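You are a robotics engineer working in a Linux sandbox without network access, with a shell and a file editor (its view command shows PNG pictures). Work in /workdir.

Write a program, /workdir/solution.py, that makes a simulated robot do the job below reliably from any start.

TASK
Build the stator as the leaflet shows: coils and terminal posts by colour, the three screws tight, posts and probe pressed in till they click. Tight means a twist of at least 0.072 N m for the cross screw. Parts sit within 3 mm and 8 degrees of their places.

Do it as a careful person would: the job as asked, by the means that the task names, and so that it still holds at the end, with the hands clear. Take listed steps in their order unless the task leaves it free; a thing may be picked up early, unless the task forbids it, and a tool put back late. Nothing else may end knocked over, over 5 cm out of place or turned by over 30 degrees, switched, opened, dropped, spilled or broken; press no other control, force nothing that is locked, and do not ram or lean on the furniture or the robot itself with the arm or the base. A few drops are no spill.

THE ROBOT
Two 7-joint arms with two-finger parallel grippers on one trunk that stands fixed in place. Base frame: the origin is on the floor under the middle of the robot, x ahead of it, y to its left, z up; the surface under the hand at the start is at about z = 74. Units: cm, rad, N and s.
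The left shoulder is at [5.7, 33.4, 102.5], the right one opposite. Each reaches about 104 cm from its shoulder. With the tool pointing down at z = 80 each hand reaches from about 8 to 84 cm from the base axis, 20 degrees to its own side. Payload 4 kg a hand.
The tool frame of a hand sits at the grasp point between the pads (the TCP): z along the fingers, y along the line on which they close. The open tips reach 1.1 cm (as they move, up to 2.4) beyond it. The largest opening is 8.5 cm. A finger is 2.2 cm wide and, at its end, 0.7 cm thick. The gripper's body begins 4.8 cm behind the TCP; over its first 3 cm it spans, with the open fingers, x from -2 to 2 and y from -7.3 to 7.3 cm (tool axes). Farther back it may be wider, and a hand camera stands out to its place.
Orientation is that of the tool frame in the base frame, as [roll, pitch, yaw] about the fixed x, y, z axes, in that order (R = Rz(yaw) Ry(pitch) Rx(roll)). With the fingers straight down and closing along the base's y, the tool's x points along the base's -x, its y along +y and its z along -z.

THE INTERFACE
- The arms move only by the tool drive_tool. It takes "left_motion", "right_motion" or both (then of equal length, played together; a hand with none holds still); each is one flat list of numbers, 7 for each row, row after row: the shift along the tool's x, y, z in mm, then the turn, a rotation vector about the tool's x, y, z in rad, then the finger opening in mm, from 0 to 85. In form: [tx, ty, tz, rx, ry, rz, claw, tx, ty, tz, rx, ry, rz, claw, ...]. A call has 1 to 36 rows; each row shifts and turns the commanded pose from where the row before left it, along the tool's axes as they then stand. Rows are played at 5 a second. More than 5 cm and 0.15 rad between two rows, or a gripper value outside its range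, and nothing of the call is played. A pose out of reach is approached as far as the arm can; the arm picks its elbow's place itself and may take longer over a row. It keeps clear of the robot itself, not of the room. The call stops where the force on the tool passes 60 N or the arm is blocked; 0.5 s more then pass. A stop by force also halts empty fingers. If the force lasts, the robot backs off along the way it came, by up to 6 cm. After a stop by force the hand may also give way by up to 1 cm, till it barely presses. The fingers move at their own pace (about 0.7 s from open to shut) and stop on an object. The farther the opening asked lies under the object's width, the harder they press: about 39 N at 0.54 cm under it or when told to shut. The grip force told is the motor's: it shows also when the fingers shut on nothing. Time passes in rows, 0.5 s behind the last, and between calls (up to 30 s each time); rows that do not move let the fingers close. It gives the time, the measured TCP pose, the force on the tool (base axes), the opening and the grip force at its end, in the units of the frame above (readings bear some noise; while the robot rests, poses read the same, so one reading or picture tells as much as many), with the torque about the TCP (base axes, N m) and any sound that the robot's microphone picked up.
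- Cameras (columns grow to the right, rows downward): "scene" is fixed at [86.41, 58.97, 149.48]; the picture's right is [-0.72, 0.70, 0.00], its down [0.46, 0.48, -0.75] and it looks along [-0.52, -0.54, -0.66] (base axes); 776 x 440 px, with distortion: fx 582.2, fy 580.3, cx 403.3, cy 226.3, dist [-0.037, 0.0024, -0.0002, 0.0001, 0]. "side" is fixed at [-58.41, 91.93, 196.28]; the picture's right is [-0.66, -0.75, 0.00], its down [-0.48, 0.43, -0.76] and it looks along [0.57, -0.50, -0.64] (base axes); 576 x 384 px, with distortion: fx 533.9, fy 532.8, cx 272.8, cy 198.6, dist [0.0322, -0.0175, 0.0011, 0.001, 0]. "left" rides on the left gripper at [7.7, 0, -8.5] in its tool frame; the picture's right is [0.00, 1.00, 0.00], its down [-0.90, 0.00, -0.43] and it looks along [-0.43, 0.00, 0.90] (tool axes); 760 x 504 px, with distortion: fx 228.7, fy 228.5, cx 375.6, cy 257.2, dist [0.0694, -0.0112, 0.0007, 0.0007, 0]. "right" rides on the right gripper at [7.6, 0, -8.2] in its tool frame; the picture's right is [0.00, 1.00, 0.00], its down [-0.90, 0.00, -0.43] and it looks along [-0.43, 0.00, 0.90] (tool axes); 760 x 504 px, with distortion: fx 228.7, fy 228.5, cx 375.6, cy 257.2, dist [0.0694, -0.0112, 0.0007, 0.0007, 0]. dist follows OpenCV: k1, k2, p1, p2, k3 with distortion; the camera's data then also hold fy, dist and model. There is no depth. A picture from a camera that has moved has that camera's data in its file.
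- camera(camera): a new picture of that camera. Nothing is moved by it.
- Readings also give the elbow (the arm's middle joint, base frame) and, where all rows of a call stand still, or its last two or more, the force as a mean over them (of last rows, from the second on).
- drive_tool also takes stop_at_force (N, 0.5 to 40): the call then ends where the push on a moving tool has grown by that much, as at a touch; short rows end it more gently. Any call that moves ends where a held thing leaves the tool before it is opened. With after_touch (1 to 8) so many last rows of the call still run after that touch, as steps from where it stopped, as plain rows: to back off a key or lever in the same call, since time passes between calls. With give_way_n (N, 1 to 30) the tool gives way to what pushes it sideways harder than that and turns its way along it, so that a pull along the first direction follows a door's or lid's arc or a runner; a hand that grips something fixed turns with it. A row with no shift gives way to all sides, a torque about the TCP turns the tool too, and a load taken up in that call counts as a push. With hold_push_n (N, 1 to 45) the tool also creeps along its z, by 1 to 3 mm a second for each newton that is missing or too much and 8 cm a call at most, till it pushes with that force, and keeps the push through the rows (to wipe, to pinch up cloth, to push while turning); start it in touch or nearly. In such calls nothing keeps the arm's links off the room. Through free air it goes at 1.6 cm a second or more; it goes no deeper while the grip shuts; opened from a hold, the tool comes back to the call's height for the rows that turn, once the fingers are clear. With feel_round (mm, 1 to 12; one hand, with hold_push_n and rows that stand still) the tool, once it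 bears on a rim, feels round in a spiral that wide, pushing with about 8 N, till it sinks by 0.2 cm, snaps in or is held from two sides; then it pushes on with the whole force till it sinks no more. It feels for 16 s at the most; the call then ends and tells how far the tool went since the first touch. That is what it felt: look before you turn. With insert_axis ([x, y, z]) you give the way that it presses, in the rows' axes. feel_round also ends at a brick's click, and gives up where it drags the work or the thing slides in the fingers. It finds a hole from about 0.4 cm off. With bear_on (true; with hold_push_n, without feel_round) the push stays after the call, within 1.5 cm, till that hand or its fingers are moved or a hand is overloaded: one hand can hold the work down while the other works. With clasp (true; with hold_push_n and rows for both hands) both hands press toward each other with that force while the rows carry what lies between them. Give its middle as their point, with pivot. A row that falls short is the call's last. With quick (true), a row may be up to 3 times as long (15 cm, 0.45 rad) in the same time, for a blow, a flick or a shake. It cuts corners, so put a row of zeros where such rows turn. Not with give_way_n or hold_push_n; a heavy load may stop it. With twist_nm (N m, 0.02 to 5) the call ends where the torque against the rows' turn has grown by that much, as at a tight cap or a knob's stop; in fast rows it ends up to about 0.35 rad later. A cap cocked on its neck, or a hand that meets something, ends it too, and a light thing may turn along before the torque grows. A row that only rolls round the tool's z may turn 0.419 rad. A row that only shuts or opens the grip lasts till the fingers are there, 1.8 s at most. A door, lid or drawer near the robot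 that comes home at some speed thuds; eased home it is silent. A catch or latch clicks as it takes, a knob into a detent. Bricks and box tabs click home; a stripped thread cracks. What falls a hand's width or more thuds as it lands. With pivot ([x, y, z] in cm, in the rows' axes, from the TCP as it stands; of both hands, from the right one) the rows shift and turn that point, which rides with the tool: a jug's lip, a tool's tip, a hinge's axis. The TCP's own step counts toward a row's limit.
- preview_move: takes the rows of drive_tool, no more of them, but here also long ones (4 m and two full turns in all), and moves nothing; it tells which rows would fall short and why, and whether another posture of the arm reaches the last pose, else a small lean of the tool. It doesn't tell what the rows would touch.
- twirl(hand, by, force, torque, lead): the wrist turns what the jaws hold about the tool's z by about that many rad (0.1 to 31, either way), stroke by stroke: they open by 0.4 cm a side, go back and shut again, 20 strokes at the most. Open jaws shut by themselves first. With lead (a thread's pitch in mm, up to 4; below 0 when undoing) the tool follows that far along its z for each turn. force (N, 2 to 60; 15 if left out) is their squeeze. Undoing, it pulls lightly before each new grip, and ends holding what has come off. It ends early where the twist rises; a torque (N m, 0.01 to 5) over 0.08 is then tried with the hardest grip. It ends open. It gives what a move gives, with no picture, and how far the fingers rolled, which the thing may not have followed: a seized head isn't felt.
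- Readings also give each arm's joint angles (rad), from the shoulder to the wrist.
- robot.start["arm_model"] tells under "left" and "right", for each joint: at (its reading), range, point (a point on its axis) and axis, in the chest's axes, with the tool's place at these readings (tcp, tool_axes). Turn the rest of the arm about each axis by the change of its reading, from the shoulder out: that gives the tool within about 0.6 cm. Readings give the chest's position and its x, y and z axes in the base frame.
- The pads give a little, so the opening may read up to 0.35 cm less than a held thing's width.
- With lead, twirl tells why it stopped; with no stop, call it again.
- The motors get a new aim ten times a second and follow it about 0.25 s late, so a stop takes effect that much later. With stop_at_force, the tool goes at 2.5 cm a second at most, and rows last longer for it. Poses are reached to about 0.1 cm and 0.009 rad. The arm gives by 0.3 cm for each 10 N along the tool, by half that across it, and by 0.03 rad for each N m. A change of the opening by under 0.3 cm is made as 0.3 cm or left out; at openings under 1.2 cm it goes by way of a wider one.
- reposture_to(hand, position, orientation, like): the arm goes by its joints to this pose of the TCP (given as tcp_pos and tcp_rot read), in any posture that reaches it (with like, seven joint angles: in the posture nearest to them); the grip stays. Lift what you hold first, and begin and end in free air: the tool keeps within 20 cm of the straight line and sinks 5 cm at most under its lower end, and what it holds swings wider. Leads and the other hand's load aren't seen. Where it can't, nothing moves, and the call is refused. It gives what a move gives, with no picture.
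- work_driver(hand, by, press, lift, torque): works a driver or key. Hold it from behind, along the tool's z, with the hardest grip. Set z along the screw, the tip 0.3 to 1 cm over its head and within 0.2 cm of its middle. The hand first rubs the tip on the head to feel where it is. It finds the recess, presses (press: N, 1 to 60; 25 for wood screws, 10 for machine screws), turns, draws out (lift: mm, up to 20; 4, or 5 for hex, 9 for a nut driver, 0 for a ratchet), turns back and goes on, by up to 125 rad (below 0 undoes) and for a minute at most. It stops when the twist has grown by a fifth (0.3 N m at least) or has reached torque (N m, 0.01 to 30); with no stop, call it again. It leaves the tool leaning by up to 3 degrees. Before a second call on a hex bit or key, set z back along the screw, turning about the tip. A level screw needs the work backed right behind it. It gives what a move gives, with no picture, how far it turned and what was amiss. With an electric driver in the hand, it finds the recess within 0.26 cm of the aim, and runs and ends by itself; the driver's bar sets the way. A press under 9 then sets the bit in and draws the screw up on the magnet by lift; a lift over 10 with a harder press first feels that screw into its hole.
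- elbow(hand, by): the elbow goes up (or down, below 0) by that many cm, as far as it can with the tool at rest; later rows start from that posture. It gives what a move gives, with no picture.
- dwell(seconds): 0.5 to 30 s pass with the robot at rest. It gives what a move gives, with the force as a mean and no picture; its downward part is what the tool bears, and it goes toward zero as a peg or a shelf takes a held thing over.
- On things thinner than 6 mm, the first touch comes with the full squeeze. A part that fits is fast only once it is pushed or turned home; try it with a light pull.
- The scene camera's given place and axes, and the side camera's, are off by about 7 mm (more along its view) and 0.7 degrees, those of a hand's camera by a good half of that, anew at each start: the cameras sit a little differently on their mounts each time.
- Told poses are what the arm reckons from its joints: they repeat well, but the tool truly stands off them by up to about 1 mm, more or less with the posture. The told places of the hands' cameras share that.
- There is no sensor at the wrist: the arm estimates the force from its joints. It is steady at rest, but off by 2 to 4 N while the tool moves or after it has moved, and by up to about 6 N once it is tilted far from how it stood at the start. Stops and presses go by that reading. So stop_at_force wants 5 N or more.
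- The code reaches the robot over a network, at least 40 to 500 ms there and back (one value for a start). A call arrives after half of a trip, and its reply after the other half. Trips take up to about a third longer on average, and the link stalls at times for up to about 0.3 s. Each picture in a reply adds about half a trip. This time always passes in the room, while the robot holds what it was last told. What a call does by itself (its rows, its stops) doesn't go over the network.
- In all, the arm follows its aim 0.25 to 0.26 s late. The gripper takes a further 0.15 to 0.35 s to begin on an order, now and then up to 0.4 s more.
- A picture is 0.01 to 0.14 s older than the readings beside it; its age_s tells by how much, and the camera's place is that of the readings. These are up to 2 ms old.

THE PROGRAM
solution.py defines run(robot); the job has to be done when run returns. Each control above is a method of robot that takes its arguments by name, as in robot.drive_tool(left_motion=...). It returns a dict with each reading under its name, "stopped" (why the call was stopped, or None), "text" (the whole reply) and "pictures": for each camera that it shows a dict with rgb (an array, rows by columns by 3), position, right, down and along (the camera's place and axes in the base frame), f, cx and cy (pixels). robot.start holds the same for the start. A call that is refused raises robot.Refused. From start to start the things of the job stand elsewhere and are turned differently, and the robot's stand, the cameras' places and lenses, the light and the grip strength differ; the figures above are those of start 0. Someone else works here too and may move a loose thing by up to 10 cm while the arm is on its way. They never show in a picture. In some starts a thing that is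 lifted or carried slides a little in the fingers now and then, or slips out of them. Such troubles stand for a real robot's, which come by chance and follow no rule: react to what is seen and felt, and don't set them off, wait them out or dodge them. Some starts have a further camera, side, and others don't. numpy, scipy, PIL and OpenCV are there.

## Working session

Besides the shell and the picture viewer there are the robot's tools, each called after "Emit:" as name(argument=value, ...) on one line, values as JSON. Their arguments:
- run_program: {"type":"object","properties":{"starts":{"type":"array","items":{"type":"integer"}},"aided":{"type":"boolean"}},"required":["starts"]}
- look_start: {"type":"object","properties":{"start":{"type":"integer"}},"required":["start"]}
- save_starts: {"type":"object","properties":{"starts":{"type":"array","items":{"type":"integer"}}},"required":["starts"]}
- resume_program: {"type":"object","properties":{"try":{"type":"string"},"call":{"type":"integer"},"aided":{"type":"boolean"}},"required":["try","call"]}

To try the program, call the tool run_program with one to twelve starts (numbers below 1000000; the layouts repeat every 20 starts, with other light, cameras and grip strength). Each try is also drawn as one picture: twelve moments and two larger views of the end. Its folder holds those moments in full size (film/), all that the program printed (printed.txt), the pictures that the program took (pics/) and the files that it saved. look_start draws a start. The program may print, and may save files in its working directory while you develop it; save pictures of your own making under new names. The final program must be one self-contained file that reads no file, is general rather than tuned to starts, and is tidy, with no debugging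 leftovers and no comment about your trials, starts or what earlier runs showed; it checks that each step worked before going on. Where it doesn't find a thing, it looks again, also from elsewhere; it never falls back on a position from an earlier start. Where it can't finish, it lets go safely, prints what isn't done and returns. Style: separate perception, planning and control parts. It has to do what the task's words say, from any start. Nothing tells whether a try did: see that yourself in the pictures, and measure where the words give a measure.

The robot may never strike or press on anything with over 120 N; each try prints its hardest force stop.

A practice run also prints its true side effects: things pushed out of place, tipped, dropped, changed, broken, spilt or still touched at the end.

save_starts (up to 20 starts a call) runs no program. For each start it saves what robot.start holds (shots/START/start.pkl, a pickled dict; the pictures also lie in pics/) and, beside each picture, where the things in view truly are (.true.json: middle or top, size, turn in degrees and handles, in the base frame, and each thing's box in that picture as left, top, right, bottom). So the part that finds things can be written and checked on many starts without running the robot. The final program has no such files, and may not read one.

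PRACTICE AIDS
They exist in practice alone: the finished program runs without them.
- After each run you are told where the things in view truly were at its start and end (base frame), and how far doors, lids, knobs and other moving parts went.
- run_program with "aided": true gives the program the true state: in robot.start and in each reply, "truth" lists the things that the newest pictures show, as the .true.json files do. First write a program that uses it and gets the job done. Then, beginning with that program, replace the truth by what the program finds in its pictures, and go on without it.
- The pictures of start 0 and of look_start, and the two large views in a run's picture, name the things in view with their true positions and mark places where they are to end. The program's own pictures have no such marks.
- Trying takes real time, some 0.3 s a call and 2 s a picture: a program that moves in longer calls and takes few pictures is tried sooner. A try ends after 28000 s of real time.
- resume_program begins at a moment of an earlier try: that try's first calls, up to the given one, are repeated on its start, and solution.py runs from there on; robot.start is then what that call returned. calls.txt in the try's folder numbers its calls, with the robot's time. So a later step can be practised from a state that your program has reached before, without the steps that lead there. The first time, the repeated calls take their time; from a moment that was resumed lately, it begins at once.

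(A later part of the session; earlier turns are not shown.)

```bash
cd /workdir; cat src/30_planning.py src/32_tasks.py
```

```text
# ======================================================================================
# Planning: what the arms can reach, what is in their way, and how to get there
# ======================================================================================

class Kinematics:
    """One arm's model. All methods work on many postures at once."""

    def __init__(self, model, chest):
        self.zero = np.array(model["at"])
        self.low, self.high = np.array(model["range"]).T + np.array([[0.1], [-0.1]])
        self.low[5] = 0.15
        self.points = apply(chest, model["point"])
        self.axes = unit(np.array(model["axis"]) @ chest[:3, :3].T)
        tool_axes = Rotation.from_matrix(np.array(model["tool_axes"]).T).as_matrix()
        self.tool = chest @ frame(tool_axes, model["tcp"])
        self.shoulder = self.points[1]
        self.column = np.array([[*(self.shoulder - depth * UP), 5.5] for depth in (0, 8, 16, 24)])

    def forward(self, joints):
        """The joints' places and axes, and the tool's pose."""
        angles = np.atleast_2d(joints) - self.zero
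        moved = np.tile(np.eye(4), (len(angles), 1, 1))
        points, axes = [], []
        for angle, point, axis in zip(angles.T, self.points, self.axes):
            points.append(moved[:, :3, :3] @ point + moved[:, :3, 3])
            axes.append(moved[:, :3, :3] @ axis)
            cross = np.cross(np.eye(3), axis)
            link = np.tile(np.eye(4), (len(angles), 1, 1))
            link[:, :3, :3] += (np.sin(angle)[:, None, None] * cross
                                + (1 - np.cos(angle))[:, None, None] * (cross @ cross))
            link[:, :3, 3] = point - link[:, :3, :3] @ point
            moved = moved @ link
        return np.stack(points, 1), np.stack(axes, 1), moved @ self.tool

    def solve(self, poses, seeds, rounds=30):
        """Postures near the seeds that reach the poses, and which of them do."""
        joints = np.clip(np.atleast_2d(seeds), self.low, self.high)
        poses = np.broadcast_to(poses, (len(joints), 4, 4))
        for count in range(rounds + 1):
            points, axes, tools = self.forward(joints)
            twist = Rotation.from_matrix(poses[:, :3, :3] @ tools[:, :3, :3].transpose(0, 2, 1))
            error = np.c_[(poses[:, :3, 3] - tools[:, :3, 3]) / 30, twist.as_rotvec()]
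            if count == rounds:
                return joints, np.linalg.norm(error, axis=1) < 0.002
            columns = np.concatenate([np.cross(axes, tools[:, None, :3, 3] - points) / 30, axes], 2)
            jacobian = columns.transpose(0, 2, 1)
            damping = 1e-4 + 0.05 * (error ** 2).sum(1)
            pseudo = columns @ np.linalg.inv(jacobian @ columns + damping[:, None, None] * np.eye(6))
            ease = -0.3 * self.strain(joints)[1] * (count < rounds - 8)
            change = ease + (pseudo @ (error - (jacobian @ ease[..., None])[..., 0])[..., None])[..., 0]
            change /= np.maximum(1, np.abs(change).max(1, keepdims=True) / 0.5)
            joints = np.clip(joints + change, self.low, self.high)

    def carry(self, places, seeds):
        """Postures that bring the tool to places with the wrist left as in the seeds, and which do."""
        joints, moving = np.array(seeds), [0, 1, 3]
        for _ in range(12):
            points, axes, tools = self.forward(joints)
            error = places - tools[:, :3, 3]
            columns = np.cross(axes, tools[:, None, :3, 3] - points)[:, moving]
            system = columns @ columns.transpose(0, 2, 1) + 30 * np.eye(3)
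            joints[:, moving] += np.clip(np.linalg.solve(system, columns @ error[..., None])[..., 0], -0.3, 0.3)
            joints = np.clip(joints, self.low, self.high)
        return joints, np.linalg.norm(error, axis=1) < 4

    def strain(self, joints):
        """How far the elbow is swung out and joints crowd their limits; also the gradient."""
        over = np.maximum(joints - self.high + 0.35, 0) - np.maximum(self.low + 0.35 - joints, 0)
        swing = joints * [0, 0, 1, 0, 0, 0, 0]
        return (2 * over ** 2 + 0.25 * swing ** 2).sum(-1), 4 * over + 0.5 * swing

    def seeds(self, pose):
        """Elbow-up postures that face the pose, with the wrist turned various ways."""
        wrist = apply(pose, [0, 0, -31]) - self.points[0]
        heading = np.clip(np.arctan2(wrist[1], wrist[0]) * np.sign(self.axes[0, 2]), -2, 2)
        rolls = (0,) if pose[2, 2] < -0.8 else (-1.7, 1.7)
        return np.array([[heading, 0.7, 0, 1.5, roll, 1.1, spin] for roll in rolls for spin in (-2, 0, 2)])

    def links(self, joints):
        """Balls (x, y, z, radius) along the upper arm and forearm."""
        points = self.forward(joints)[0]
        centres = np.stack([points[:, a] + t * (points[:, b] - points[:, a])
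                            for a, b in ((1, 3), (3, 5)) for t in np.linspace(0.2, 1, 5)], 1)
        return np.concatenate([centres, np.full(centres.shape[:2] + (1,), 5.5)], 2)


def hand_balls(gap):
    """Balls (x, y, z, radius) that cover the hand and wrist, in the tool frame."""
    tip, half, skin = fingertip(gap), gap / 2, PAD_THICKNESS / 2
    finger = [(x, half + skin, tip - z, skin)
              for x in np.linspace(-1, 1, 4) * (PAD_HALF_WIDTH - skin) for z in (skin, 1.0, 1.7, 2.4)]
    finger += [(0, half + 0.8, tip - 3.9, 1.3), (0, half + 1.5, tip - 5.4, 1.7),
               (0, 3.3 + gap / 4, -5.5, 2.0), (0, 4.0 + gap / 7, -8.0, 2.0), (0, 1.6, -7.0, 2.3),
               (7.8, 1.2, -9.0, 2.6)]
    wrist = [(0, 0, z, 4.8) for z in (-12, -16, -20, -25, -30)] + [(6, 0, -17, 3.5), (4.5, 0, -10.5, 2.4)]
    return np.r_[finger, np.array(finger) * [1, -1, 1, 1], wrist]


def place_balls(poses, balls):
    poses = np.reshape(poses, (-1, 4, 4))
    centres = balls[:, :3] @ poses[:, :3, :3].transpose(0, 2, 1) + poses[:, None, :3, 3]
    return np.concatenate([centres, np.broadcast_to(balls[:, 3:], centres.shape[:2] + (1,))], 2)


class Surroundings:
    """What an arm has to keep clear of: the bench, convex solids and the other arm's balls."""

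    def __init__(self, bench, solids, balls):
        self.bench, self.solids, self.balls = bench, solids, balls

    def with_balls(self, balls):
        return Surroundings(self.bench, self.solids, np.r_[self.balls, balls])

    def clearance(self, balls):
        """The least room that each set of balls has."""
        centres, radii = balls[..., :3], balls[..., 3]
        room = room_from(self.solids, centres)
        if len(self.balls):
            squares = ((centres ** 2).sum(-1)[..., None] - 2 * centres @ self.balls[:, :3].T
                       + (self.balls[:, :3] ** 2).sum(-1))
            room = np.minimum(room, (np.sqrt(np.maximum(squares, 0)) - self.balls[:, 3]).min(-1))
        above = centres[..., 2] - self.bench + np.where(radii < 0.5, 1.0, 0.0)
        return (np.minimum(room, above) - radii).min(-1)


class Planner:
    """Finds postures and routes for one arm, as it stands, in given surroundings."""

    def __init__(self, kinematics, joints, surroundings):
        self.kinematics, self.joints, self.surroundings = kinematics, joints, surroundings

    def hand_room(self, poses, gap):
        return self.surroundings.clearance(place_balls(poses, hand_balls(gap)))

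    def postures(self, poses):
        """The easiest posture for each pose and its cost, which is infinite out of reach."""
        arm = self.kinematics
        best, costs = np.tile(self.joints, (len(poses), 1)), np.full(len(poses), np.inf)
        near = [k for k, pose in enumerate(poses)
                if np.linalg.norm(apply(pose, [0, 0, -31]) - arm.shoulder) < 74.5]
        if not near:
            return best, costs
        seeds = [np.r_[arm.seeds(poses[k]), [self.joints]] for k in near]
        owners = np.repeat(near, [len(group) for group in seeds])
        joints, reached = arm.solve(np.array(poses)[owners], np.concatenate(seeds))
        reached &= (self.surroundings.clearance(arm.links(joints)) > 1) & (np.abs(joints[:, 2]) < 1.6)
        cost = arm.strain(joints)[0] + 0.04 * np.abs(joints - self.joints).sum(1)
        for owner, posture, value in zip(owners[reached], joints[reached], cost[reached]):
            if value < costs[owner]:
                best[owner], costs[owner] = posture, value
        return best, costs

    def stroke_costs(self, strokes):
        """Postures and costs for strokes: lists of poses, passed in line from the first on."""
        if not len(strokes):
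            return np.zeros((0, 7)), np.zeros(0)
        strokes = np.array(strokes)
        postures, costs = self.postures(strokes[:, 0])
        alive = np.flatnonzero(np.isfinite(costs))
        joints = postures[alive]
        for poses in strokes[alive, 1:].transpose(1, 0, 2, 3) if len(alive) else ():
            joints, reached = self.kinematics.solve(poses, joints, 14)
            costs[alive] += np.where(reached, self.kinematics.strain(joints)[0], np.inf)
        return postures, costs

    def descents(self, tools, gaps, height):
        """Postures at a height above tool poses, and what it costs to go down from there."""
        room = np.array([self.hand_room(tool, gap)[0] for tool, gap in zip(tools, gaps)])
        postures, costs = np.tile(self.joints, (len(tools), 1)), np.full(len(tools), np.inf)
        free = np.flatnonzero(room > 0.03)
        postures[free], costs[free] = self.stroke_costs([[raised(tools[k], height), tools[k]] for k in free])
        return postures, costs + 0.8 * ramp(room, 1.2, 0)

    def way_is_clear(self, joints, tools, balls, margin):
        """Whether a way keeps its margin, or at least as much room as there is at its ends."""
        room = self.surroundings.clearance(np.concatenate(
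            [place_balls(tools, balls), self.kinematics.links(joints)], 1))
        gone = [np.linalg.norm(tools[:, :3, 3] - end[:3, 3], axis=1) for end in tools[[0, -1]]]
        wanted = np.minimum(room[0] + 0.2 * gone[0], room[-1] + 0.2 * gone[1]) - 0.2
        return bool((room >= np.minimum(margin, wanted)).all())

    def hop_is_clear(self, first, last, balls, margin):
        """Whether the arm may go by its joints from one posture to another."""
        count = int(8 + 12 * np.abs(last - first).max())
        joints = np.linspace(first, last, count)
        tools = self.kinematics.forward(joints)[2]
        path = tools[:, :3, 3]
        return (np.linalg.norm(path - np.linspace(path[0], path[-1], count), axis=1).max() < 16
                and path[:, 2].min() > path[[0, -1], 2].min() - 3.5
                and self.way_is_clear(joints, tools, balls, margin))

    def glide_end(self, first, last, balls, margin=1.5):
        """The posture in which a straight move of the tool ends, or None if it can't be made."""
        length, angle = apart(first, last)
        tools, joints = [first] + between(first, last, int(max(length / 2.5, angle / 0.15)) + 1), [self.joints]
        for tool in tools[1:]:
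            posture, reached = self.kinematics.solve(tool, joints[-1], 8)
            if not reached[0]:
                return None
            joints.append(posture[0])
        return joints[-1] if self.way_is_clear(np.array(joints), np.array(tools), balls, margin) else None

    def waypoints(self, goal, balls, margin):
        """Free postures between the present one and the goal, higher up or to the side."""
        arm = self.kinematics
        ends = arm.forward([self.joints, goal])[2][:, :3, 3]
        outward = np.array([0, np.sign(arm.shoulder[1]), 0])
        places, seeds = [], []
        for t in np.linspace(0, 1, 7):
            place = ends[0] + t * (ends[1] - ends[0])
            back = unit((arm.shoulder - place) * [1, 1, 0])
            for lift, draw, side in ((6, 0, 0), (13, 0, 0), (8, 8, 0), (10, 0, 16), (22, 0, 0), (22, 14, 0),
                                     (22, -12, 0)):
                places.append(place + lift * UP + draw * back + side * outward)
                seeds.append(self.joints + t * (goal - self.joints))
        stops, reached = arm.carry(np.array(places), seeds)
        stops = stops[reached & (stops[:, 5] > 0.65)]
        return stops[self.surroundings.clearance(place_balls(arm.forward(stops)[2], balls)) > margin]

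    def route(self, goal, balls, barred=(), margin=2.5):
        """Postures that lead to the goal posture by clear hops, or None."""
        nodes = np.r_[[self.joints, goal], self.waypoints(goal, balls, margin)]
        queue, done = [(0.0, (0,))], set()
        while queue:
            cost, path = heapq.heappop(queue)
            node = path[-1]
            if node in done:
                continue
            if len(path) > 1:
                hop = nodes[path[-2]], nodes[node]
                if any(np.allclose(hop, bar, atol=0.1) for bar in barred):
                    continue
                if not self.hop_is_clear(*hop, balls, margin):
                    continue
            if node == 1:
                return nodes[list(path[1:])]
            done.add(node)
            for other in set(range(1, len(nodes))) - done:
                heapq.heappush(queue, (cost + hop_time(nodes[node], nodes[other]), path + (other,)))
        return None


def hop_time(first, last):
    return 1.1 + 2.8 * np.abs(last - first).max()


HOVER, BACK_OFF = 8.0, 5.0


@dataclass
class Grasp:
    """The tool's pose in a part's frame once shut on it, the part's width there, and the opening before.

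    A low grasp has its fingertips so near the bench that they first feel for it.
    """
    tool: np.ndarray
    width: float
    opening: float
    cost: float = 0.0
    low: bool = False


def radial_grasps(angle, inner, outer, tips):
    """Grasps from above across a curved part, between two radii."""
    width = outer - inner
    return [Grasp(turn(z=angle) @ upright(inner + width / 2, 0, tips + fingertip(width), yaw) @ frame(DOWN),
                  width, width + 1.1) for yaw in (-np.pi / 2, np.pi / 2)]


COIL_GRASPS = radial_grasps(0, COIL_OUTER - COIL_WIDTH, COIL_OUTER, COIL_GRIP)
RING_GRASPS = [grasp for angle in rad([0, 68, 112, 180, 235, 305])
               for grasp in radial_grasps(angle, np.sqrt(RING_INNER ** 2 - PAD_HALF_WIDTH ** 2), RING_OUTER, 0.15)]


@dataclass
class Transfer:
    """A way to take a thing to one of several goals with one arm, and the postures above both ends."""
    cost: float
    arm: object
    thing: Thing
    grasp: Grasp
    first: np.ndarray
    goal: int
    last: np.ndarray


def plan_transfer(arm, picker, placer, thing, grasps, goals):
    """The best transfer by an arm, given its planners for both ends, or None."""
    firsts, costs = picker.descents([thing.pose @ grasp.tool for grasp in grasps],
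                                    [grasp.opening for grasp in grasps], HOVER)
    pairs = list(itertools.product(np.flatnonzero(np.isfinite(costs)), range(len(goals))))
    lasts, further = placer.descents([goals[j] @ grasps[k].tool for k, j in pairs],
                                     [grasps[k].width + 0.5 for k, _ in pairs], HOVER)
    return cheapest(Transfer(costs[k] + grasps[k].cost + more + 0.04 * np.abs(last - firsts[k]).sum(),
                             arm, thing, grasps[k], firsts[k], j, last)
                    for (k, j), last, more in zip(pairs, lasts, further))


def cheapest(plans):
    return min((plan for plan in plans if plan and np.isfinite(plan.cost)), key=lambda plan: plan.cost, default=None)


def viewpoints(planner, target, depth, count=12):
    """For each of so many yaws, the best (cost, pose, posture) to look down on a point from."""
    leans = np.array([0, 0.25, 0.5])
    poses = [leaned(upright(*target, yaw) @ frame(DOWN) @ shift(-4, 0, -depth), target, planner.kinematics.shoulder,
                    lean) for yaw in np.arange(count) * 2 * np.pi / count for lean in leans]
    postures, costs = planner.postures(poses)
    costs = np.where(planner.hand_room(poses, 4.0) > 2.5, costs, np.inf).reshape(count, -1) + 2 * leans
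    chosen = np.arange(count) * len(leans) + costs.argmin(1)
    return [(costs.flat[k], poses[k], postures[k]) for k in chosen]


def views_all_round(planner, target, depth):
    """Up to three viewpoints whose yaws differ widely, in the order of least turning."""
    points = viewpoints(planner, target, depth)
    triples = [[point for point in (points[(first + k * apart_by) % 12] for k in range(3)) if np.isfinite(point[0])]
               for first in range(12) for apart_by in (3, 4)]

    def cost(triple):
        rolls = [posture[6] for _, _, posture in triple]
        return sum(point[0] - 3 for point in triple) + 0.05 * (max(rolls, default=0) - min(rolls, default=0))

    return sorted(min(triples, key=cost), key=lambda point: -point[2][6] * np.sign(planner.joints[6]))


def low_grasps(thing, along_peg, width, shoulder, across=True):
    """Grasps of a lying peg with the fingertips down at the bench; the hand may lean for more reach."""
    ground = thing.pose @ inverse(thing.kind.rest)
    centre = apply(ground, apply(thing.kind.rest, along_peg * UP) * [1, 0, 0])
    opening = width + 1.1
    corners = np.array([(x, y * (opening / 2 + PAD_THICKNESS), fingertip(width))
                        for x in (-PAD_HALF_WIDTH, PAD_HALF_WIDTH) for y in (-1, 1)])
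    grasps = []
    for yaw, lean in itertools.product((0, np.pi), rad([0, 7, 14, 21])):
        tool = upright(*centre, yaw_of(ground) + yaw + (0 if across else np.pi / 2)) @ frame(DOWN)
        tool = leaned(tool @ shift(z=-fingertip(width)), centre + 0.4 * UP, shoulder, lean)
        tool = raised(tool, centre[2] + 0.08 - apply(tool, corners)[:, 2].min())
        grasps.append(Grasp(inverse(thing.pose) @ tool, width, opening, 6 * lean, True))
    return grasps


def waist_grasps(thing, shoulder):
    """Grasps of a lying peg that leave its head free for the other hand."""
    peg = thing.kind.peg
    width = peg.width(peg.waist - PAD_HALF_WIDTH, peg.waist + PAD_HALF_WIDTH)
    return low_grasps(thing, peg.waist, width, shoulder)


def head_grasp(peg, lean):
    """The grasp from beyond a peg's head. A leaning hand holds it nearer the pads' lower corner."""
    width = peg.width(peg.neck, peg.length)
    tool = shift(z=peg.neck) @ turn(y=lean) @ frame(DOWN) @ shift(np.clip(2 * lean, -0.5, 0.5), 0, -fingertip(width))
    return Grasp(tool, width, width + 1.3, 5 * abs(lean))


def plan_upright(planner, pose, grasp, gap, height, count=12):
    """The best turn of an upright peg about its axis for a grasp, as (cost, pose, posture above it)."""
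    poses = [pose @ turn(z=yaw) for yaw in np.arange(count) * 2 * np.pi / count]
    postures, costs = planner.descents([pose @ grasp.tool for pose in poses], [gap] * count, height)
    return costs.min(), poses[np.argmin(costs)], postures[np.argmin(costs)]


@dataclass
class Meeting:
    """Where a peg stands upright between a level hand at its waist and a hand at its head."""
    level_tool: np.ndarray
    level_posture: np.ndarray
    head_tool: np.ndarray
    head_posture: np.ndarray


def plan_meeting(level, above, kind, waist, head, spots):
    """Plans a handover over one of some (x, y, z, cost), given both arms' planners and grasps."""
    facing = turn(z=-np.arctan2(waist.tool[1, 2], waist.tool[0, 2]))
    height = (facing @ waist.tool)[2, 3]
    poses = np.array([upright(x, y, z - height, heading) for x, y, z, _ in spots
                      for heading in np.arange(16) * np.pi / 8])
    tools, extra = poses @ facing @ waist.tool, np.repeat(np.array(spots)[:, 3], 16)
    roomy = np.flatnonzero((level.hand_room(tools, waist.opening) > 2.5)
                           & (level.surroundings.clearance(place_balls(poses, kind.balls)) > 2.5))
    postures, costs = level.stroke_costs([[tools[k], tools[k] @ shift(z=-BACK_OFF)] for k in roomy])
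    costs += extra[roomy] + 0.6 * ramp(postures[:, 5], 0.9, 0.3)
    for index in np.argsort(costs)[:np.isfinite(costs).sum()][:12]:
        tool, posture = tools[roomy[index]], postures[index]
        balls = np.r_[level.kinematics.links(posture)[0], place_balls(tool, hand_balls(waist.width))[0]]
        beside = Planner(above.kinematics, above.joints, above.surroundings.with_balls(balls))
        heads = [poses[roomy[index]] @ turn(z=side * np.pi / 2) @ head.tool for side in (-1, 1)]
        others, more = beside.descents(heads, [head.opening] * 2, BACK_OFF)
        if np.isfinite(more.min()):
            return Meeting(tool, posture, heads[np.argmin(more)], others[np.argmin(more)])
    return None
```

```bash
cd /workdir; cat src/40_control.py src/50_job.py
```

```text
# ======================================================================================
# Control: the arms' moves
# ======================================================================================

class Rig:
    """The robot's two arms, kept up to date with every reply."""

    def __init__(self, robot):
        self.robot = robot
        chest = frame(np.array(robot.start["chest axes"]).T, robot.start["chest position"])
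        self.left, self.right = (Arm(self, name, Kinematics(robot.start["arm_model"][name], chest))
                                 for name in ("left", "right"))
        self.arms = (self.left, self.right)
        for arm in self.arms:
            arm.note(robot.start)
            arm.claw = min(arm.gap, WIDEST)

    def call(self, control, **arguments):
        reply = getattr(self.robot, control)(**arguments)
        for arm in self.arms:
            arm.note(reply)
        return reply


class Arm:
    def __init__(self, rig, name, kinematics):
        self.rig, self.name, self.kinematics, self.mount = rig, name, kinematics, Mount()
        self.pose = self.joints = self.force = self.gap = self.claw = None
        self.load = None

    @property
    def other(self):
        return self.rig.right if self is self.rig.left else self.rig.left

    def note(self, reply):
        def reading(key):
            return np.array(reply[f"{self.name}_{key}"], float)

        if f"{self.name}_tcp_pos" in reply:
            self.pose = frame(Rotation.from_euler("xyz", reading("tcp_rot")).as_matrix(), reading("tcp_pos"))
            self.joints, self.force = reading("joint angles"), reading("ft_force")
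            self.gap = float(reading("finger_gap"))

    @property
    def held(self):
        """The load, whose own pose is kept in the tool frame, in the base frame."""
        return Thing(self.load.kind, self.pose @ self.load.pose)

    def tool_for(self, pose):
        """The tool's pose that brings the load to a pose."""
        return pose @ inverse(self.load.pose)

    def cover(self):
        """Balls that cover the hand and its load, in the tool frame."""
        loads = [place_balls(self.load.pose, self.load.kind.balls)[0]] if self.load else []
        return np.concatenate([hand_balls(self.gap)] + loads)

    def balls(self):
        return np.r_[self.kinematics.column, self.kinematics.links(self.joints)[0],
                     place_balls(self.pose, self.cover())[0]]

    def look(self):
        picture = self.rig.call("camera", camera=self.name)["pictures"][self.name]
        view = View(picture, self.pose, self.gap, self.mount)
        return view.behind(placed(self.other.pose, hand_solids(self.other.gap)))

    def drive(self, poses, claw=None, **options):
        """Passes through poses, a row for each. Gives the last reply."""
        if claw is not None:
            self.claw = float(np.clip(claw, 0, WIDEST))
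        rows = [[*(10 * (inverse(a) @ b)[:3, 3]), *rotation_between(a, b), 10 * self.claw]
                for a, b in zip([self.pose] + poses, poses)]
        for first in range(0, len(rows), 36):
            motion = [float(value) for row in rows[first:first + 36] for value in row]
            reply = self.rig.call("drive_tool", **{self.name + "_motion": motion}, **options)
            if reply["stopped"]:
                break
        return reply

    def glide(self, goal, pace=3.0, claw=None, **options):
        """Goes in a straight line, by at most pace in a row."""
        length, angle = apart(self.pose, goal)
        return self.drive(between(self.pose, goal, int(max(length / pace, angle / 0.12)) + 1), claw, **options)

    def settle(self, goal, tolerance=0.06):
        """Takes out what is left between the tool's pose and a goal in free air."""
        for _ in range(2):
            length, angle = apart(self.pose, goal)
            if length < tolerance and angle < 0.012:
                break
            self.glide(goal, 1.0)

    def grip(self, claw):
        """Moves the fingers alone and gives the opening that they come to."""
        self.drive([self.pose] * 2, claw)
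        return self.gap

    def hop(self, joints, goal):
        """Goes by the joints to a planned posture, whose tool pose is the goal."""
        with warnings.catch_warnings():
            warnings.simplefilter("ignore")
            angles = Rotation.from_matrix(goal[:3, :3]).as_euler("xyz")
        return self.rig.call("reposture_to", hand=self.name, position=goal[:3, 3].tolist(),
                             orientation=angles.tolist(), like=joints.tolist())


class Mover:
    """Takes the arms about the bench without touching anything."""

    def __init__(self, rig, scene):
        self.rig, self.scene = rig, scene

    def planner(self, arm, without=None, alone=True):
        """Alone, it plans as if the other arm had made way."""
        balls = arm.other.kinematics.column if alone else arm.other.balls()
        solids = self.scene.solids(without) + self.scene.unseen()
        return Planner(arm.kinematics, arm.joints, Surroundings(self.scene.bench, solids, balls))

    def park(self, arm):
        pose = shift(34, 47 * np.sign(arm.kinematics.shoulder[1]), 105) @ frame(DOWN)
        if distance(arm.pose[:3, 3], pose[:3, 3]) > 5:
            poses = [pose @ turn(z=yaw) for yaw in np.arange(8) * np.pi / 4]
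            postures, costs = self.planner(arm).postures(poses)
            self.travel(arm, poses[np.argmin(costs)], postures[np.argmin(costs)])

    def send(self, arm, pose, posture=None):
        """Travels once the other arm has made way."""
        self.park(arm.other)
        self.travel(arm, pose, posture)

    def travel(self, arm, pose, posture=None):
        """Goes to a pose, straight where that is near and clear, else by the joints."""
        barred = []
        for _ in range(8):
            planner = self.planner(arm, alone=False)
            if posture is None:
                postures, costs = planner.postures([pose])
                if not np.isfinite(costs[0]):
                    break
                posture = postures[0]
            near = apart(arm.pose, pose)[0] < 12 and np.abs(posture - arm.joints).max() < 0.5
            route = planner.route(posture, arm.cover(), barred)
            if (near or route is None) and planner.glide_end(arm.pose, pose, arm.cover()) is not None:
                return self.unhindered(arm.glide(pose))
            if route is None:
                route = planner.route(posture, arm.cover(), barred, 1.0)
            if route is None:
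                break
            try:
                for joints, goal in zip(route, [*arm.kinematics.forward(route)[2][:-1], pose]):
                    hop = arm.joints, joints
                    self.unhindered(arm.hop(joints, goal))
                return None
            except self.rig.robot.Refused:
                barred.append(hop)
        raise Setback(f"the {arm.name} arm finds no way")

    @staticmethod
    def unhindered(reply):
        if reply["stopped"]:
            raise Setback("a move was stopped: " + reply["stopped"])


# ======================================================================================
# The job
# ======================================================================================

SURVEY = ((38, 12), (62, 12), (62, 42), (36, 45))


class Job:
    def __init__(self, robot):
        self.rig, self.scene = Rig(robot), Scene()
        self.mover = Mover(self.rig, self.scene)

    # ---- Looking ----

    def survey(self):
        """Looks over the bench with both hands' cameras and calibrates them."""
        views = []
        for arm in self.rig.arms:
            arm.glide(raised(arm.pose, max(105 - arm.pose[2, 3], 0)), claw=2.0)
        for arm, side in zip(self.rig.arms, (1, -1)):
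            for x, y in SURVEY:
                self.mover.send(arm, shift(x, side * y, 105) @ frame(DOWN))
                views.append(arm.look())
            calibrate_colours(views[-4:])
            calibrate_by_pads(views[-4::2])
        self.scene.find_leaflet(views)
        self.scene.take_in(views, BIG_TO_SMALL)
        housing = self.find(HOUSING)[0]
        for arm in self.rig.arms[::-1]:
            views = []
            for _, pose, posture in views_all_round(self.mover.planner(arm), housing.middle + 4 * UP, 12):
                self.mover.send(arm, pose, posture)
                views.append(arm.look())
            housing.pose = calibrate_by_housing(views, housing.pose)
            note("calibrated", arm.name, arm.mount.error, housing.pose[:3, 3], np.degrees(yaw_of(housing.pose)), len(views))
        self.scene.bench = housing.pose[2, 3]

    def find(self, kind):
        things = self.scene.loose(kind)
        if not things:
            raise Setback(f"no {kind.name} is to be seen")
        return things

    # ---- Picking and placing ----

    def plan(self, things, grasps, goals, into=None):
        """The best transfer of one of some things to one of some goals, by either arm."""
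        return cheapest(plan_transfer(arm, self.mover.planner(arm, thing), self.mover.planner(arm, into or thing),
                                      thing, grasps, goals) for arm in self.rig.arms for thing in things)

    def pick(self, arm, thing, grasp, posture):
        """Takes a thing up. Gives False, with the hand empty, if it isn't where it was planned to be."""
        planned = thing.pose @ grasp.tool
        arm.grip(grasp.opening)
        self.mover.send(arm, raised(planned, HOVER), posture)
        if not self.scene.check(arm.look(), thing):
            return False
        tool = thing.pose @ grasp.tool
        length, angle = apart(planned, tool)
        note("pick", thing.kind.name, arm.name, thing.middle, round(thing.score, 2), np.round([length, angle], 2))
        if length > 2 or angle > 0.3:
            return False
        arm.glide(raised(tool, HOVER - 1))
        stopped = arm.glide(raised(tool, 0.8 * grasp.low), 1.0, stop_at_force=9)["stopped"]
        if grasp.low and not stopped:
            arm.settle(raised(tool, 0.8))
            arm.glide(raised(tool, -0.7), 0.15, stop_at_force=6)
            note("touch", (arm.pose - tool)[:3, 3], arm.force)
            stopped = arm.pose[2, 3] > tool[2, 3] + 0.3
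            if not stopped:
                tool = raised(tool, arm.pose[2, 3] - tool[2, 3])
        if stopped:
            arm.glide(raised(tool, HOVER))
            raise Setback(f"the fingers met something beside the {thing.kind.name}")
        if not grasp.low:
            arm.settle(tool)
        offset = (inverse(tool) @ arm.pose)[:3, 3]
        gap = arm.grip(grasp.width - 0.8)
        note("gripped", gap, offset, arm.force)
        if abs(gap - grasp.width) > 0.13 + 0.08 * grasp.width:
            arm.grip(grasp.opening)
            arm.glide(raised(tool, HOVER))
            raise Setback(f"the {thing.kind.name} wasn't gripped properly")
        self.scene.things.remove(thing)
        arm.load = Thing(thing.kind, shift(-offset[0], 0, -offset[2]) @ inverse(grasp.tool))
        self.scene.carried.append(arm.load)
        arm.glide(raised(arm.pose, HOVER), 2.0)
        return True

    def let_go(self, arm, opening):
        load, held = arm.load, arm.held
        arm.grip(opening)
        arm.load = None
        self.scene.carried.remove(load)
        return held

    def put_down(self, arm, pose, posture=None):
        """Sets the load down on the bench."""
        tool = arm.tool_for(pose)
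        self.mover.send(arm, raised(tool, HOVER), posture)
        arm.glide(raised(tool, 1.5), 2.0)
        arm.glide(tool, 0.4, stop_at_force=6)
        self.scene.things.append(Thing(self.let_go(arm, arm.gap + 1.0).kind, pose, views=4))
        arm.glide(raised(tool, HOVER))

    def bring(self, kind, grasps, seats):
        """Gets a part and holds it above one of its seats, by way of the bench if one arm can't reach both."""
        for _ in range(6):
            things, housing = self.find(kind), self.scene.housing
            plan = self.plan(things, grasps, [housing.pose @ seat for seat in seats], housing)
            spots = None if plan else self.relay_spots(things[0])
            plan = plan or self.plan(things, grasps, spots)
            if not plan:
                raise Setback(f"the {kind.name} is out of reach")
            if not self.pick(plan.arm, plan.thing, plan.grasp, plan.first):
                continue
            if spots:
                self.put_down(plan.arm, spots[plan.goal], plan.last)
                continue
            self.mover.send(plan.arm, raised(plan.arm.tool_for(housing.pose @ seats[plan.goal]), HOVER), plan.last)
            return plan.arm, seats[plan.goal]
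        raise Setback(f"the {kind.name} couldn't be picked up")

    def relay_spots(self, thing):
        """Poses for a thing on free bench where both arms reach well."""
        spots = self.scene.free_spots(thing.kind.pattern.size + 1.5)
        reach = np.max([distance(spots, arm.kinematics.shoulder) for arm in self.rig.arms], 0)
        return [shift(*(spot - thing.middle) * [1, 1, 0]) @ thing.pose for spot in spots[np.argsort(np.abs(reach - 52))[:4]]]

    # ---- Coils and ring ----

    def set_in(self, arm, seat, bias):
        """Lowers the load from above its seat into it and lets go."""
        kind = arm.load.kind
        view = arm.look()
        held = in_fingers([view], kind, view.tool, arm.load.pose, [0.12, 0.05, 0.05, 0.01, 0.02, 0.01])
        d = inverse(arm.load.pose) @ held.pose
        old = self.scene.housing.pose
        ok = self.scene.check_housing(view.behind(arm.held.solids))
        note("in hand", held.share, apply(held.pose, kind.middle) - arm.load.middle, rotation_between(arm.load.pose, held.pose) * 57.3, "housing", ok, (self.scene.housing.pose - old)[:3, 3])
        arm.load.pose = held.pose
        tool = arm.tool_for(self.scene.housing.pose @ seat @ bias)
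        arm.glide(raised(tool, HOVER - 1))
        if kind is RING:
            arm.glide(raised(tool, 1.6), 1.5)
            arm.settle(raised(tool, 1.6))
        else:
            arm.settle(raised(tool, HOVER - 1))
        reply = arm.glide(raised(tool, -0.3), 0.6 if kind is not RING else .25, stop_at_force=8)
        note("lowered", (arm.pose - tool)[:3, 3], arm.force)
        self.let_go(arm, arm.gap + 0.5)
        note("let go", arm.gap, arm.force)
        arm.glide(raised(tool, HOVER), 2.0)
        view = arm.look()
        self.scene.check_housing(view)
        result = fit([view], kind.outline, self.scene.housing.pose @ seat, [0.3, 0.3, 0.3, 0.03, 0.03, 0.05], pivot=shift(*apply(self.scene.housing.pose @ seat, kind.middle)))
        d = inverse(self.scene.housing.pose @ seat) @ result.pose
        note("seated", result.share, apply(d, kind.middle) - kind.middle, rotation_between(np.eye(4), d) * 57.3)
        self.scene.fitted.append(Thing(kind, seat))

    def fit_coil(self, colour):
        seats = [upright(0, 0, COIL_SEAT, angle) for angle in POCKETS[colour]]
        seats = [seat for seat in seats if not any(np.allclose(seat, part.pose) for part in self.scene.fitted)]
        self.set_in(*self.bring(COILS[colour], COIL_GRASPS, seats), shift(x=-0.1))

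    def fit_ring(self):
        self.set_in(*self.bring(RING, RING_GRASPS, [shift(z=PILLAR_TOP)]), np.eye(4))

    # ---- Pegs ----

    def meeting_spots(self):
        spots = np.array([(x, y, self.scene.bench + z) for x in (32, 41, 50) for y in (-22, -11, 0, 11, 22)
                          for z in (11, 16, 21)])
        risk = ramp(distance(spots, self.scene.housing.middle), 20, 10) + ramp(self.scene.on_bench(spots, 9), 0.8, 0.3)
        return np.c_[spots, 1.5 * risk + 0.04 * (spots[:, 2] - self.scene.bench)]

    def hand_over(self, giver, taker, grasp, tool):
        """The taker, which waits short of the tool pose, takes the giver's load by a grasp."""
        if taker.glide(tool, 0.6, stop_at_force=7)["stopped"]:
            raise Setback("the hands met")
        taker.settle(tool)
        held = giver.held
        gap = taker.grip(grasp.width - 0.8)
        note("taker gap", gap, taker.force, giver.force)
        if abs(gap - grasp.width) > 0.13 + 0.08 * grasp.width:
            raise Setback("the handover failed")
        pose = inverse(taker.pose) @ held.pose
        pose[1, 3] = 0
        giver.grip(giver.gap + 1.2)
        taker.load, giver.load = giver.load, None
        taker.load.pose = pose
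        giver.glide(giver.pose @ shift(z=-BACK_OFF), 1.5)

    def take_by_head(self, kind, seat):
        """Gets a peg into the hand that can bring it to a seat, held by its head."""
        peg, housing = kind.peg, self.scene.housing
        for _ in range(6):
            thing = self.find(kind)[0]
            options = []
            for arm, lean in itertools.product(self.rig.arms, (0,) if kind is SCREWDRIVER else rad([0, 10, -10, 20, -20])):
                head = head_grasp(peg, lean)
                cost = plan_upright(self.mover.planner(arm), housing.pose @ seat, head, head.width + 0.6, HOVER)[0] + head.cost
                if not np.isfinite(cost):
                    continue
                if thing.stands:
                    more, pose, posture = plan_upright(self.mover.planner(arm, thing), thing.pose, head, head.opening, HOVER)
                    grasp = Grasp(inverse(thing.pose) @ pose @ head.tool, head.width, head.opening)
                    options.append((cost + more, arm, head, grasp, posture))
                else:
                    grasps = waist_grasps(thing, arm.other.kinematics.shoulder)
                    postures, costs = self.mover.planner(arm.other, thing).descents([thing.pose @ g.tool for g in grasps], [g.opening for g in grasps], HOVER)
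                    costs += [g.cost for g in grasps]
                    options.append((cost + costs.min(), arm, head, grasps[np.argmin(costs)], postures[np.argmin(costs)]))
            cost, taker, head, grasp, posture = min(options, key=lambda option: option[0])
            if not np.isfinite(cost):
                raise Setback("needs a relay")
            if thing.stands:
                if self.pick(taker, thing, grasp, posture):
                    return taker
                continue
            giver = taker.other
            if not self.pick(giver, thing, grasp, posture):
                continue
            waist = Grasp(inverse(giver.load.pose), grasp.width, grasp.opening)
            meeting = plan_meeting(self.mover.planner(giver), self.mover.planner(taker), kind, waist, head, self.meeting_spots())
            note("meeting", meeting.level_tool[:3, 3], meeting.level_tool[:3, 2], meeting.level_tool[2, 0], meeting.level_posture)
            self.mover.send(giver, meeting.level_tool, meeting.level_posture)
            taker.grip(head.opening)
            tool = shift(*(giver.held.middle - apply(meeting.level_tool @ giver.load.pose, kind.middle))) @ meeting.head_tool
            self.mover.travel(taker, raised(tool, BACK_OFF), meeting.head_posture)
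            giver.look(); taker.look()
            self.hand_over(giver, taker, head, tool)
            giver.look(); taker.look()
            return taker
        raise Setback(f"the {kind.name} couldn't be picked up")

    def insert(self, kind, seat, depth):
        """Puts a peg's tip into its hole."""
        arm = self.take_by_head(kind, seat)
        grasp = Grasp(inverse(arm.load.pose), arm.gap, arm.gap)
        self.mover.park(arm.other)
        _, pose, posture = plan_upright(self.mover.planner(arm), self.scene.housing.pose @ seat, grasp, arm.gap + 0.6, 4)
        seat = inverse(self.scene.housing.pose) @ pose
        self.mover.send(arm, raised(arm.tool_for(pose), depth + 2.5), posture)
        view = arm.look()
        held = in_fingers([view], kind, view.tool, arm.load.pose, [0.1, 0.03, 0.07, 0.01, 0.03, 0.01])
        old = self.scene.housing.pose
        ok = self.scene.check_housing(view.behind(arm.held.solids))
        note("in hand", held.share, (held.pose - arm.load.pose)[:3, 3], rotation_between(arm.load.pose, held.pose) * 57.3, "housing", ok, (self.scene.housing.pose - old)[:3, 3])
        tool = arm.tool_for(self.scene.housing.pose @ seat)
        arm.glide(raised(tool, depth + 0.5), 1.0)
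        arm.settle(raised(tool, depth + 0.5))
        arm.look()
        arm.glide(raised(tool, -0.3), 0.15, stop_at_force=6)
        note("inserted", (arm.pose - tool)[:3, 3], arm.force)
        if arm.pose[2, 3] - tool[2, 3] > depth - 0.25:
            self.rig.call("drive_tool", **{arm.name + "_motion": [0, 0, 0, 0, 0, 0, 10 * arm.claw] * 3}, hold_push_n=8, feel_round=4)
            note("felt", (arm.pose - tool)[:3, 3], arm.force)
        return arm, tool

    def fit_screw(self):
        angle = EARS[SCREWS.count - self.scene.wanted(SCREWS)]
        seat = shift(*polar(EAR_CIRCLE, angle, PILLAR_TOP - 0.3))
        arm, tool = self.insert(SCREWS, seat, RING_TOP + 0.3)
        self.let_go(arm, arm.gap + 0.6)
        arm.glide(raised(tool, 5), 1.5)
        self.scene.fitted.append(Thing(SCREWS, seat))
        arm.look()

    def press_in(self, kind, seat, depth):
        arm, tool = self.insert(kind, seat, depth)
        for force in (15, 25, 35):
            reply = arm.glide(raised(tool, -2.0), 0.15, stop_at_force=force)
            note("pressed", (arm.pose - tool)[:3, 3], arm.force)
            if "click" in reply["text"]:
                break
        self.let_go(arm, arm.gap + 0.6)
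        arm.glide(raised(tool, 5), 1.5)
        self.scene.fitted.append(Thing(kind, seat))
        arm.look()


def run(robot):
    job = Job(robot)
    restore(job) or job.survey()
    for colour in POCKETS:
        while job.scene.wanted(COILS[colour]):
            job.fit_coil(colour); checkpoint(job)
    while job.scene.wanted(RING):
        job.fit_ring(); checkpoint(job)
    while job.scene.wanted(SCREWS):
        job.fit_screw(); checkpoint(job)
    for colour, angle in SOCKETS.items():
        if job.scene.wanted(TERMINALS[colour]):
            job.press_in(TERMINALS[colour], shift(*polar(SOCKET_CIRCLE, angle, PILLAR_TOP + SOCKET_TOP - 0.9)), 0.9); checkpoint(job)
    job.press_in(SENSOR, shift(*(PROBE_HOLE - 2.4 * UP)), 2.4); checkpoint(job)
```

```bash
cd /workdir; cat dev/hooks.py dev/build.py dev/lib.py; cat dev/exp/e9.py dev/exp/e11.py dev/exp/e12.py
```

```text
import pickle as _pickle
np.set_printoptions(precision=2, suppress=True, linewidth=200)
_count = [0, 0, 0.0]
_log = open("log.txt", "w", buffering=1)
def note(*a): print(f"[{_count[1]} t={_count[2]:.0f} v{_count[0]}]", *a, file=_log)
_call = Rig.call
def _logged(self, control, **arguments):
    try:
        reply = _call(self, control, **arguments)
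    except self.robot.Refused as e:
        note(f"   {control} REFUSED {e}", arguments.get("hand"), np.array(arguments.get("like", [])))
        raise
    _count[1] += 1; _count[2] = reply.get("clock") or _count[2]
    self.last = reply
    extra = [l for l in reply["text"].splitlines() if l.strip() and not re.match(r"(clock|left_|right_|chest|(left|right) joints allow)", l)]
    extra = [l for l in extra if not reply["stopped"] or reply["stopped"] not in l]
    if control != "camera" and (reply["stopped"] or extra):
        note(f"   {control}: {str(reply['stopped']).split('; the commanded')[0]} | {' '.join(extra)[:420]}")
    return reply
Rig.call = _logged
_look = Arm.look
def _saving(self):
    view = _look(self)
    _count[0] += 1
    r = self.rig.last
    pic = dict(r["pictures"][self.name])
    pic["rgb"] = cv2.imencode(".png", pic["rgb"])[1]
    hands = [(view.tool, view.gap), (self.other.pose, self.other.gap)]
    _pickle.dump(dict(pic=pic, hands=hands, error=self.mount.error.copy(), gains=self.mount.gains, truth=r.get("truth"), arm=self.name, joints=[a.joints for a in self.rig.arms], call=_count[1]), open(f"v{_count[0]:03d}.pkl", "wb"))
    return view
Arm.look = _saving
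_KINDS = {k.name: k for k in [LEAFLET, *BIG_TO_SMALL]}
_STATE = None
def _plain(t): return t and {**t.__dict__, "kind": t.kind.name}
def _thing(d): return d and Thing(**{**d, "kind": _KINDS[d["kind"]]})
def checkpoint(job, tag=""):
    sc = job.scene
    state = dict(things=[_plain(t) for t in sc.things], fitted=[_plain(t) for t in sc.fitted], bare=np.packbits(sc.bare), bench=sc.bench, count=_count[:],
                 arms=[dict(error=a.mount.error, gains=a.mount.gains, readings=a.mount.readings[-8:], load=_plain(a.load), claw=a.claw) for a in job.rig.arms],
                 extra={k: v for k, v in job.__dict__.items() if k not in ("rig", "scene", "mover") and "Kind" not in repr(v)})
    _pickle.dump(state, open(f"cp_{_count[1]}.pkl", "wb"))
    note("CHECKPOINT", tag)
def restore(job):
    if not _STATE: return False
    import base64, zlib
    state = _pickle.loads(zlib.decompress(base64.b64decode(_STATE))); sc = job.scene
    sc.things, sc.fitted = [[_thing(d) for d in state[k]] for k in ("things", "fitted")]
    sc.bare = np.unpackbits(state["bare"])[:sc.bare.size].reshape(sc.bare.shape).astype(bool); sc.bench = state["bench"]
    _count[1:] = state["count"][1:]
    job.__dict__.update(state["extra"])
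    for a, d in zip(job.rig.arms, state["arms"]):
        a.mount.error, a.mount.gains, a.mount.readings, a.load, a.claw = d["error"], d["gains"], d["readings"], _thing(d["load"]), d["claw"]
        if a.load: sc.carried.append(a.load)
    return True
"""build.py dev [extra.py ...] [cp=runs/X/cp_N.pkl] | final: writes solution.py"""
import sys,glob,base64,zlib
mode=sys.argv[1]
files=sorted(glob.glob('/workdir/src/*.py'))
if mode=='dev': files+=['/workdir/dev/hooks.py']+[a for a in sys.argv[2:] if a.endswith('.py')]
text=''.join(open(f).read() for f in files)
for a in sys.argv[2:]:
    if a.startswith('cp='): text+='_STATE = %r\n'%base64.b64encode(zlib.compress(open(a[3:],'rb').read()))
compile(text,'solution.py','exec')
open('/workdir/solution.py','w').write(text)
print(len(text.splitlines()),'lines')
import glob,pickle,json,sys,time
sys.path.insert(0,'/workdir/dev')
for _f in sorted(glob.glob('/workdir/src/*.py')): exec(compile(open(_f).read(),_f,'exec'),globals())
from PIL import Image
from mont import mont
np.set_printoptions(precision=3,suppress=True,linewidth=170)
def ld(f): return pickle.load(open(f,'rb'))
def start_view(s,n):
    st=ld(f'/workdir/shots/{s}/start.pkl')
    tool=frame(Rotation.from_euler('xyz',st[n+'_tcp_rot']).as_matrix(),st[n+'_tcp_pos'])
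    return View(st['pictures'][n],tool,st[n+'_finger_gap'],Mount())
def start_truth(s):
    seen={}
    for f in sorted(glob.glob(f'/workdir/shots/{s}/pics/*.true.json')):
        for t in json.load(open(f))['things']: seen[(t['name'],tuple(t['centre']))]=t
    return list(seen.values())
def old_view(f,mount):
    d=ld(f); return View(d['pic'],frame(d['R'],d['p']),d['gap'],mount)
def overlay(view,points,size=500,pad=10,window=None,colours=None,r=1.2):
    """points: list of arrays of world points"""
    uvs=[view.project(p) for p in points]
    if window is None:
        al=np.concatenate(uvs); lo=al.min(0)-pad;hi=al.max(0)+pad
    else: lo,hi=np.array(window[:2],float),np.array(window[2:],float)
    s=size/max(hi-lo); wh=np.ceil((hi-lo)*s).astype(int) if window is not None else (size,size)
    if window is None: lo=(lo+hi)/2-size/s/2
    im=cv2.warpAffine(np.clip(view.image,0,255).astype(np.uint8),np.array([[s,0,-lo[0]*s],[0,s,-lo[1]*s]]),tuple(map(int,wh)),flags=cv2.INTER_CUBIC)
    cols=colours or [(255,0,255),(0,255,255),(255,128,0),(0,0,0),(255,255,255),(255,0,0),(0,0,255)]
    for k,uv in enumerate(uvs):
        for p in (uv-lo)*s:
            if np.abs(p).max()<5000: cv2.circle(im,(int(p[0]*16),int(p[1]*16)),int(r*16),cols[k%len(cols)],-1,cv2.LINE_AA,4)
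    return Image.fromarray(im)
def outline_points(view,outline,pose):
    e=outline(apply(inverse(pose),view.eye));p=apply(pose,e.points);return p[view.sees(p)]
def pattern_points(pattern,pose): return [apply(pose,p) for _,p in pattern.marks]
def run_dir(n): return sorted(glob.glob(f'/workdir/runs/{n:03d}_*'))[0] if isinstance(n,int) else n
def saved_view(run,k,error=None):
    d=ld(f'{run_dir(run)}/v{k:03d}.pkl');pic=dict(d['pic']);pic['rgb']=cv2.imdecode(pic['rgb'],1)
    m=Mount();m.gains=d.get('gains',m.gains);m.error=d['error'] if error is None else np.array(error,float)
    v=View(pic,*d["hands"][0],m).behind(placed(d["hands"][1][0],hand_solids(d["hands"][1][1])));v.hands=d["hands"];v.truth=d['truth'];v.arm=d['arm'];return v
def crop(v,window=(230,120,530,380),size=450): return overlay(v,[],size,window=window)
SURVEYS={int(d.split('start')[1]):d for d in glob.glob('/workdir/runs/02[01]_start*')}
SURVEYS.update({7:'/workdir/runs/023_start7',14:'/workdir/runs/023_start14'})
def survey(s,calibrated=True):
    vs=[saved_view(SURVEYS[s],k) for k in range(1,9)]
    for g in (vs[:4],vs[4:]):
        m=Mount()
        for v in g: v.mount=m
        if calibrated:
            calibrate_colours(g);calibrate_by_pads(g[::2])
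    return vs
def all_truth(vs):
    return list({(t['name'],tuple(t['centre'])):t for v in vs for t in v.truth}.values())
def scatter(groups,title,size=330,lim=(0,1,0,1)):
    im=np.full((size,size,3),255,np.uint8)
    for t in np.linspace(0,1,11):
        cv2.line(im,(int(t*(size-1)),0),(int(t*(size-1)),size),(225,225,225));cv2.line(im,(0,int(t*(size-1))),(size,int(t*(size-1))),(225,225,225))
    for pts,c in groups:
        for x,y in pts: cv2.circle(im,(int((x-lim[0])/(lim[1]-lim[0])*(size-1)),int((1-(y-lim[2])/(lim[3]-lim[2]))*(size-1))),2,c,-1)
    cv2.putText(im,title,(5,15),0,.5,(0,0,0));cv2.rectangle(im,(0,0),(size-1,size-1),(0,0,0));return Image.fromarray(im)


def run(robot):
    job = Job(robot); restore(job); sc = job.scene
    def truth(name): return [(t["centre"], t["tilt"]) for t in job.rig.last["truth"] if name in t["name"]]
    arm = job.rig.left
    for name, top, off in (("probe", PROBE_HOLE + (3.0 + .75) * UP, 0),):
        arm.grip(0)
        g = Grasp(frame(DOWN) @ shift(0, off, -fingertip(0)), 0, 0)
        _, pose, posture = plan_upright(job.mover.planner(arm), sc.housing.pose @ shift(*top) @ shift(z=.1), g, 0, 3)
        tool = pose @ g.tool @ shift(z=.1)
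        job.mover.send(arm, raised(tool, 3), posture)
        arm.glide(raised(tool, .8), 1); arm.settle(raised(tool, .8))
        arm.glide(raised(tool, -1), .15, stop_at_force=6); note("touch", (arm.pose - tool)[:3, 3], arm.force)
        checkpoint(job)
        for force in (20, 28, 36, 45):
            try:
                r = job.rig.call("drive_tool", left_motion=[0, 0, 0, 0, 0, 0, 0] * 12, hold_push_n=force, give_way_n=2)
            except robot.Refused: break
            note("push", force, (arm.pose - tool)[:3, 3], rotation_between(tool, arm.pose) * 57, arm.force, arm.gap)
        arm.glide(raised(tool, 5), 1.5); arm.look(); note(truth(name))
    checkpoint(job)
    seat = shift(*polar(EAR_CIRCLE, EARS[0], PILLAR_TOP + 1.7))
    taker = job.take_by_head(SCREWDRIVER, seat); giver = taker.other
    note("driver", truth("driver"), taker.held.middle)
    checkpoint(job, "held")
    p = apply(giver.pose, [5, 0, 6]); tip = apply(taker.held.pose, [0, 0, 4.7])
    taker.glide(shift(z=p[2] - tip[2]) @ taker.pose)
    base = taker.pose; q = taker.joints[6]
    for roll in (0, 1.57, 3.14):
        taker.glide(base @ turn(z=-np.sign(q) * roll)); giver.look(); note(roll, taker.joints, truth("driver"), taker.held.middle)
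    checkpoint(job, "seen")


def run(robot):
    job = Job(robot); restore(job); sc = job.scene
    def truth(name): return [(t["centre"], t["tilt"], t["yaw"]) for t in job.rig.last["truth"] if name in t["name"]]
    arm = job.rig.left; other = arm.other
    other.glide(other.pose @ shift(z=-6))
    job.mover.park(other)
    def upright_over(point, height):
        g = Grasp(shift(z=arm.load.pose[2, 3]) @ frame(DOWN), 3, 3)
        _, pose, posture = plan_upright(job.mover.planner(arm), shift(*point), g, 3, height)
        return pose @ g.tool, posture
    def tip_to(tool, point): return shift(*(point - apply(tool, arm.load.pose[:3, 3]))) @ tool
    spots = sc.free_spots(6); spot = spots[np.argmin(distance(spots, sc.housing.middle))]
    tool, posture = upright_over(spot, 3)
    job.mover.send(arm, raised(tool, 3), posture)
    arm.glide(raised(tool, 1.3), 1); arm.glide(raised(tool, -1), .15, stop_at_force=6)
    dz = arm.pose[2, 3] - tool[2, 3]; note("touch", dz, arm.force)
    arm.load.pose = shift(z=dz) @ arm.load.pose
    arm.glide(raised(tool, 3))
    def measure():
        view = arm.look(); grip = view.tool @ shift(z=1.2)
        fits = [fit([view], bit_outline, grip @ turn(a, b) @ inverse(grip) @ view.tool @ arm.load.pose, [0, 0, 0, .03, .03, 0], (4, 3, 2, 1.5), grip) for a in (-.03, 0, .03) for b in (-.04, 0, .04)]
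        f = best_of(fits); arm.load.pose = inverse(view.tool) @ f.pose
        note("tip", arm.load.pose[:3, 3], np.array([g.share for g in fits]), truth("driver"), arm.held.middle)
    measure(); checkpoint(job)
    for angle in EARS[:2]:
        head = apply(sc.housing.pose, polar(EAR_CIRCLE, angle, PILLAR_TOP + 1.7))
        tool, posture = upright_over(head, 4)
        job.mover.send(arm, raised(tip_to(tool, head), 4), posture)
        view = arm.look(); old = sc.housing.pose
        note("housing", sc.check_housing(view.behind(arm.held.solids)), (sc.housing.pose - old)[:3, 3], truth("cross screw"))
        head = apply(sc.housing.pose, polar(EAR_CIRCLE, angle, PILLAR_TOP + 1.7))
        goal = tip_to(tool, head + .6 * UP)
        arm.glide(goal, 1); arm.settle(goal); note("aim", head, arm.held.pose[:3, 3], arm.joints)
        checkpoint(job, "aimed")
        for k in range(3):
            r = job.rig.call("work_driver", hand=arm.name, by=60, press=10, lift=4, torque=.15)
            note(r["text"][-1500:] if k == 0 else "")
            arm.look(); note("after", arm.held.pose[:3, 3], rotation_between(goal, arm.pose), arm.joints, arm.force, arm.gap, truth("cross screw"))
            if r["stopped"]: break
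        arm.glide(raised(arm.pose, 4))


def run(robot):
    job = Job(robot); restore(job); sc = job.scene
    def truth(name): return [(t["centre"], t["tilt"], t["yaw"]) for t in job.rig.last["truth"] if name in t["name"] and distance(t["centre"], (47, 2)) < 8]
    arm = job.rig.left
    for torque in (.15, .15, .2, .25, .3, .4, .5, .7, 1.0):
        r = job.rig.call("work_driver", hand=arm.name, by=8, press=10, lift=4, torque=torque)
        arm.look(); note("after", torque, r["turned"], r["left_torque"], arm.pose[:3, 3], truth("cross screw"), truth("housing"))
        if "crack" in r["text"] or "slid" in r["text"]: break
```

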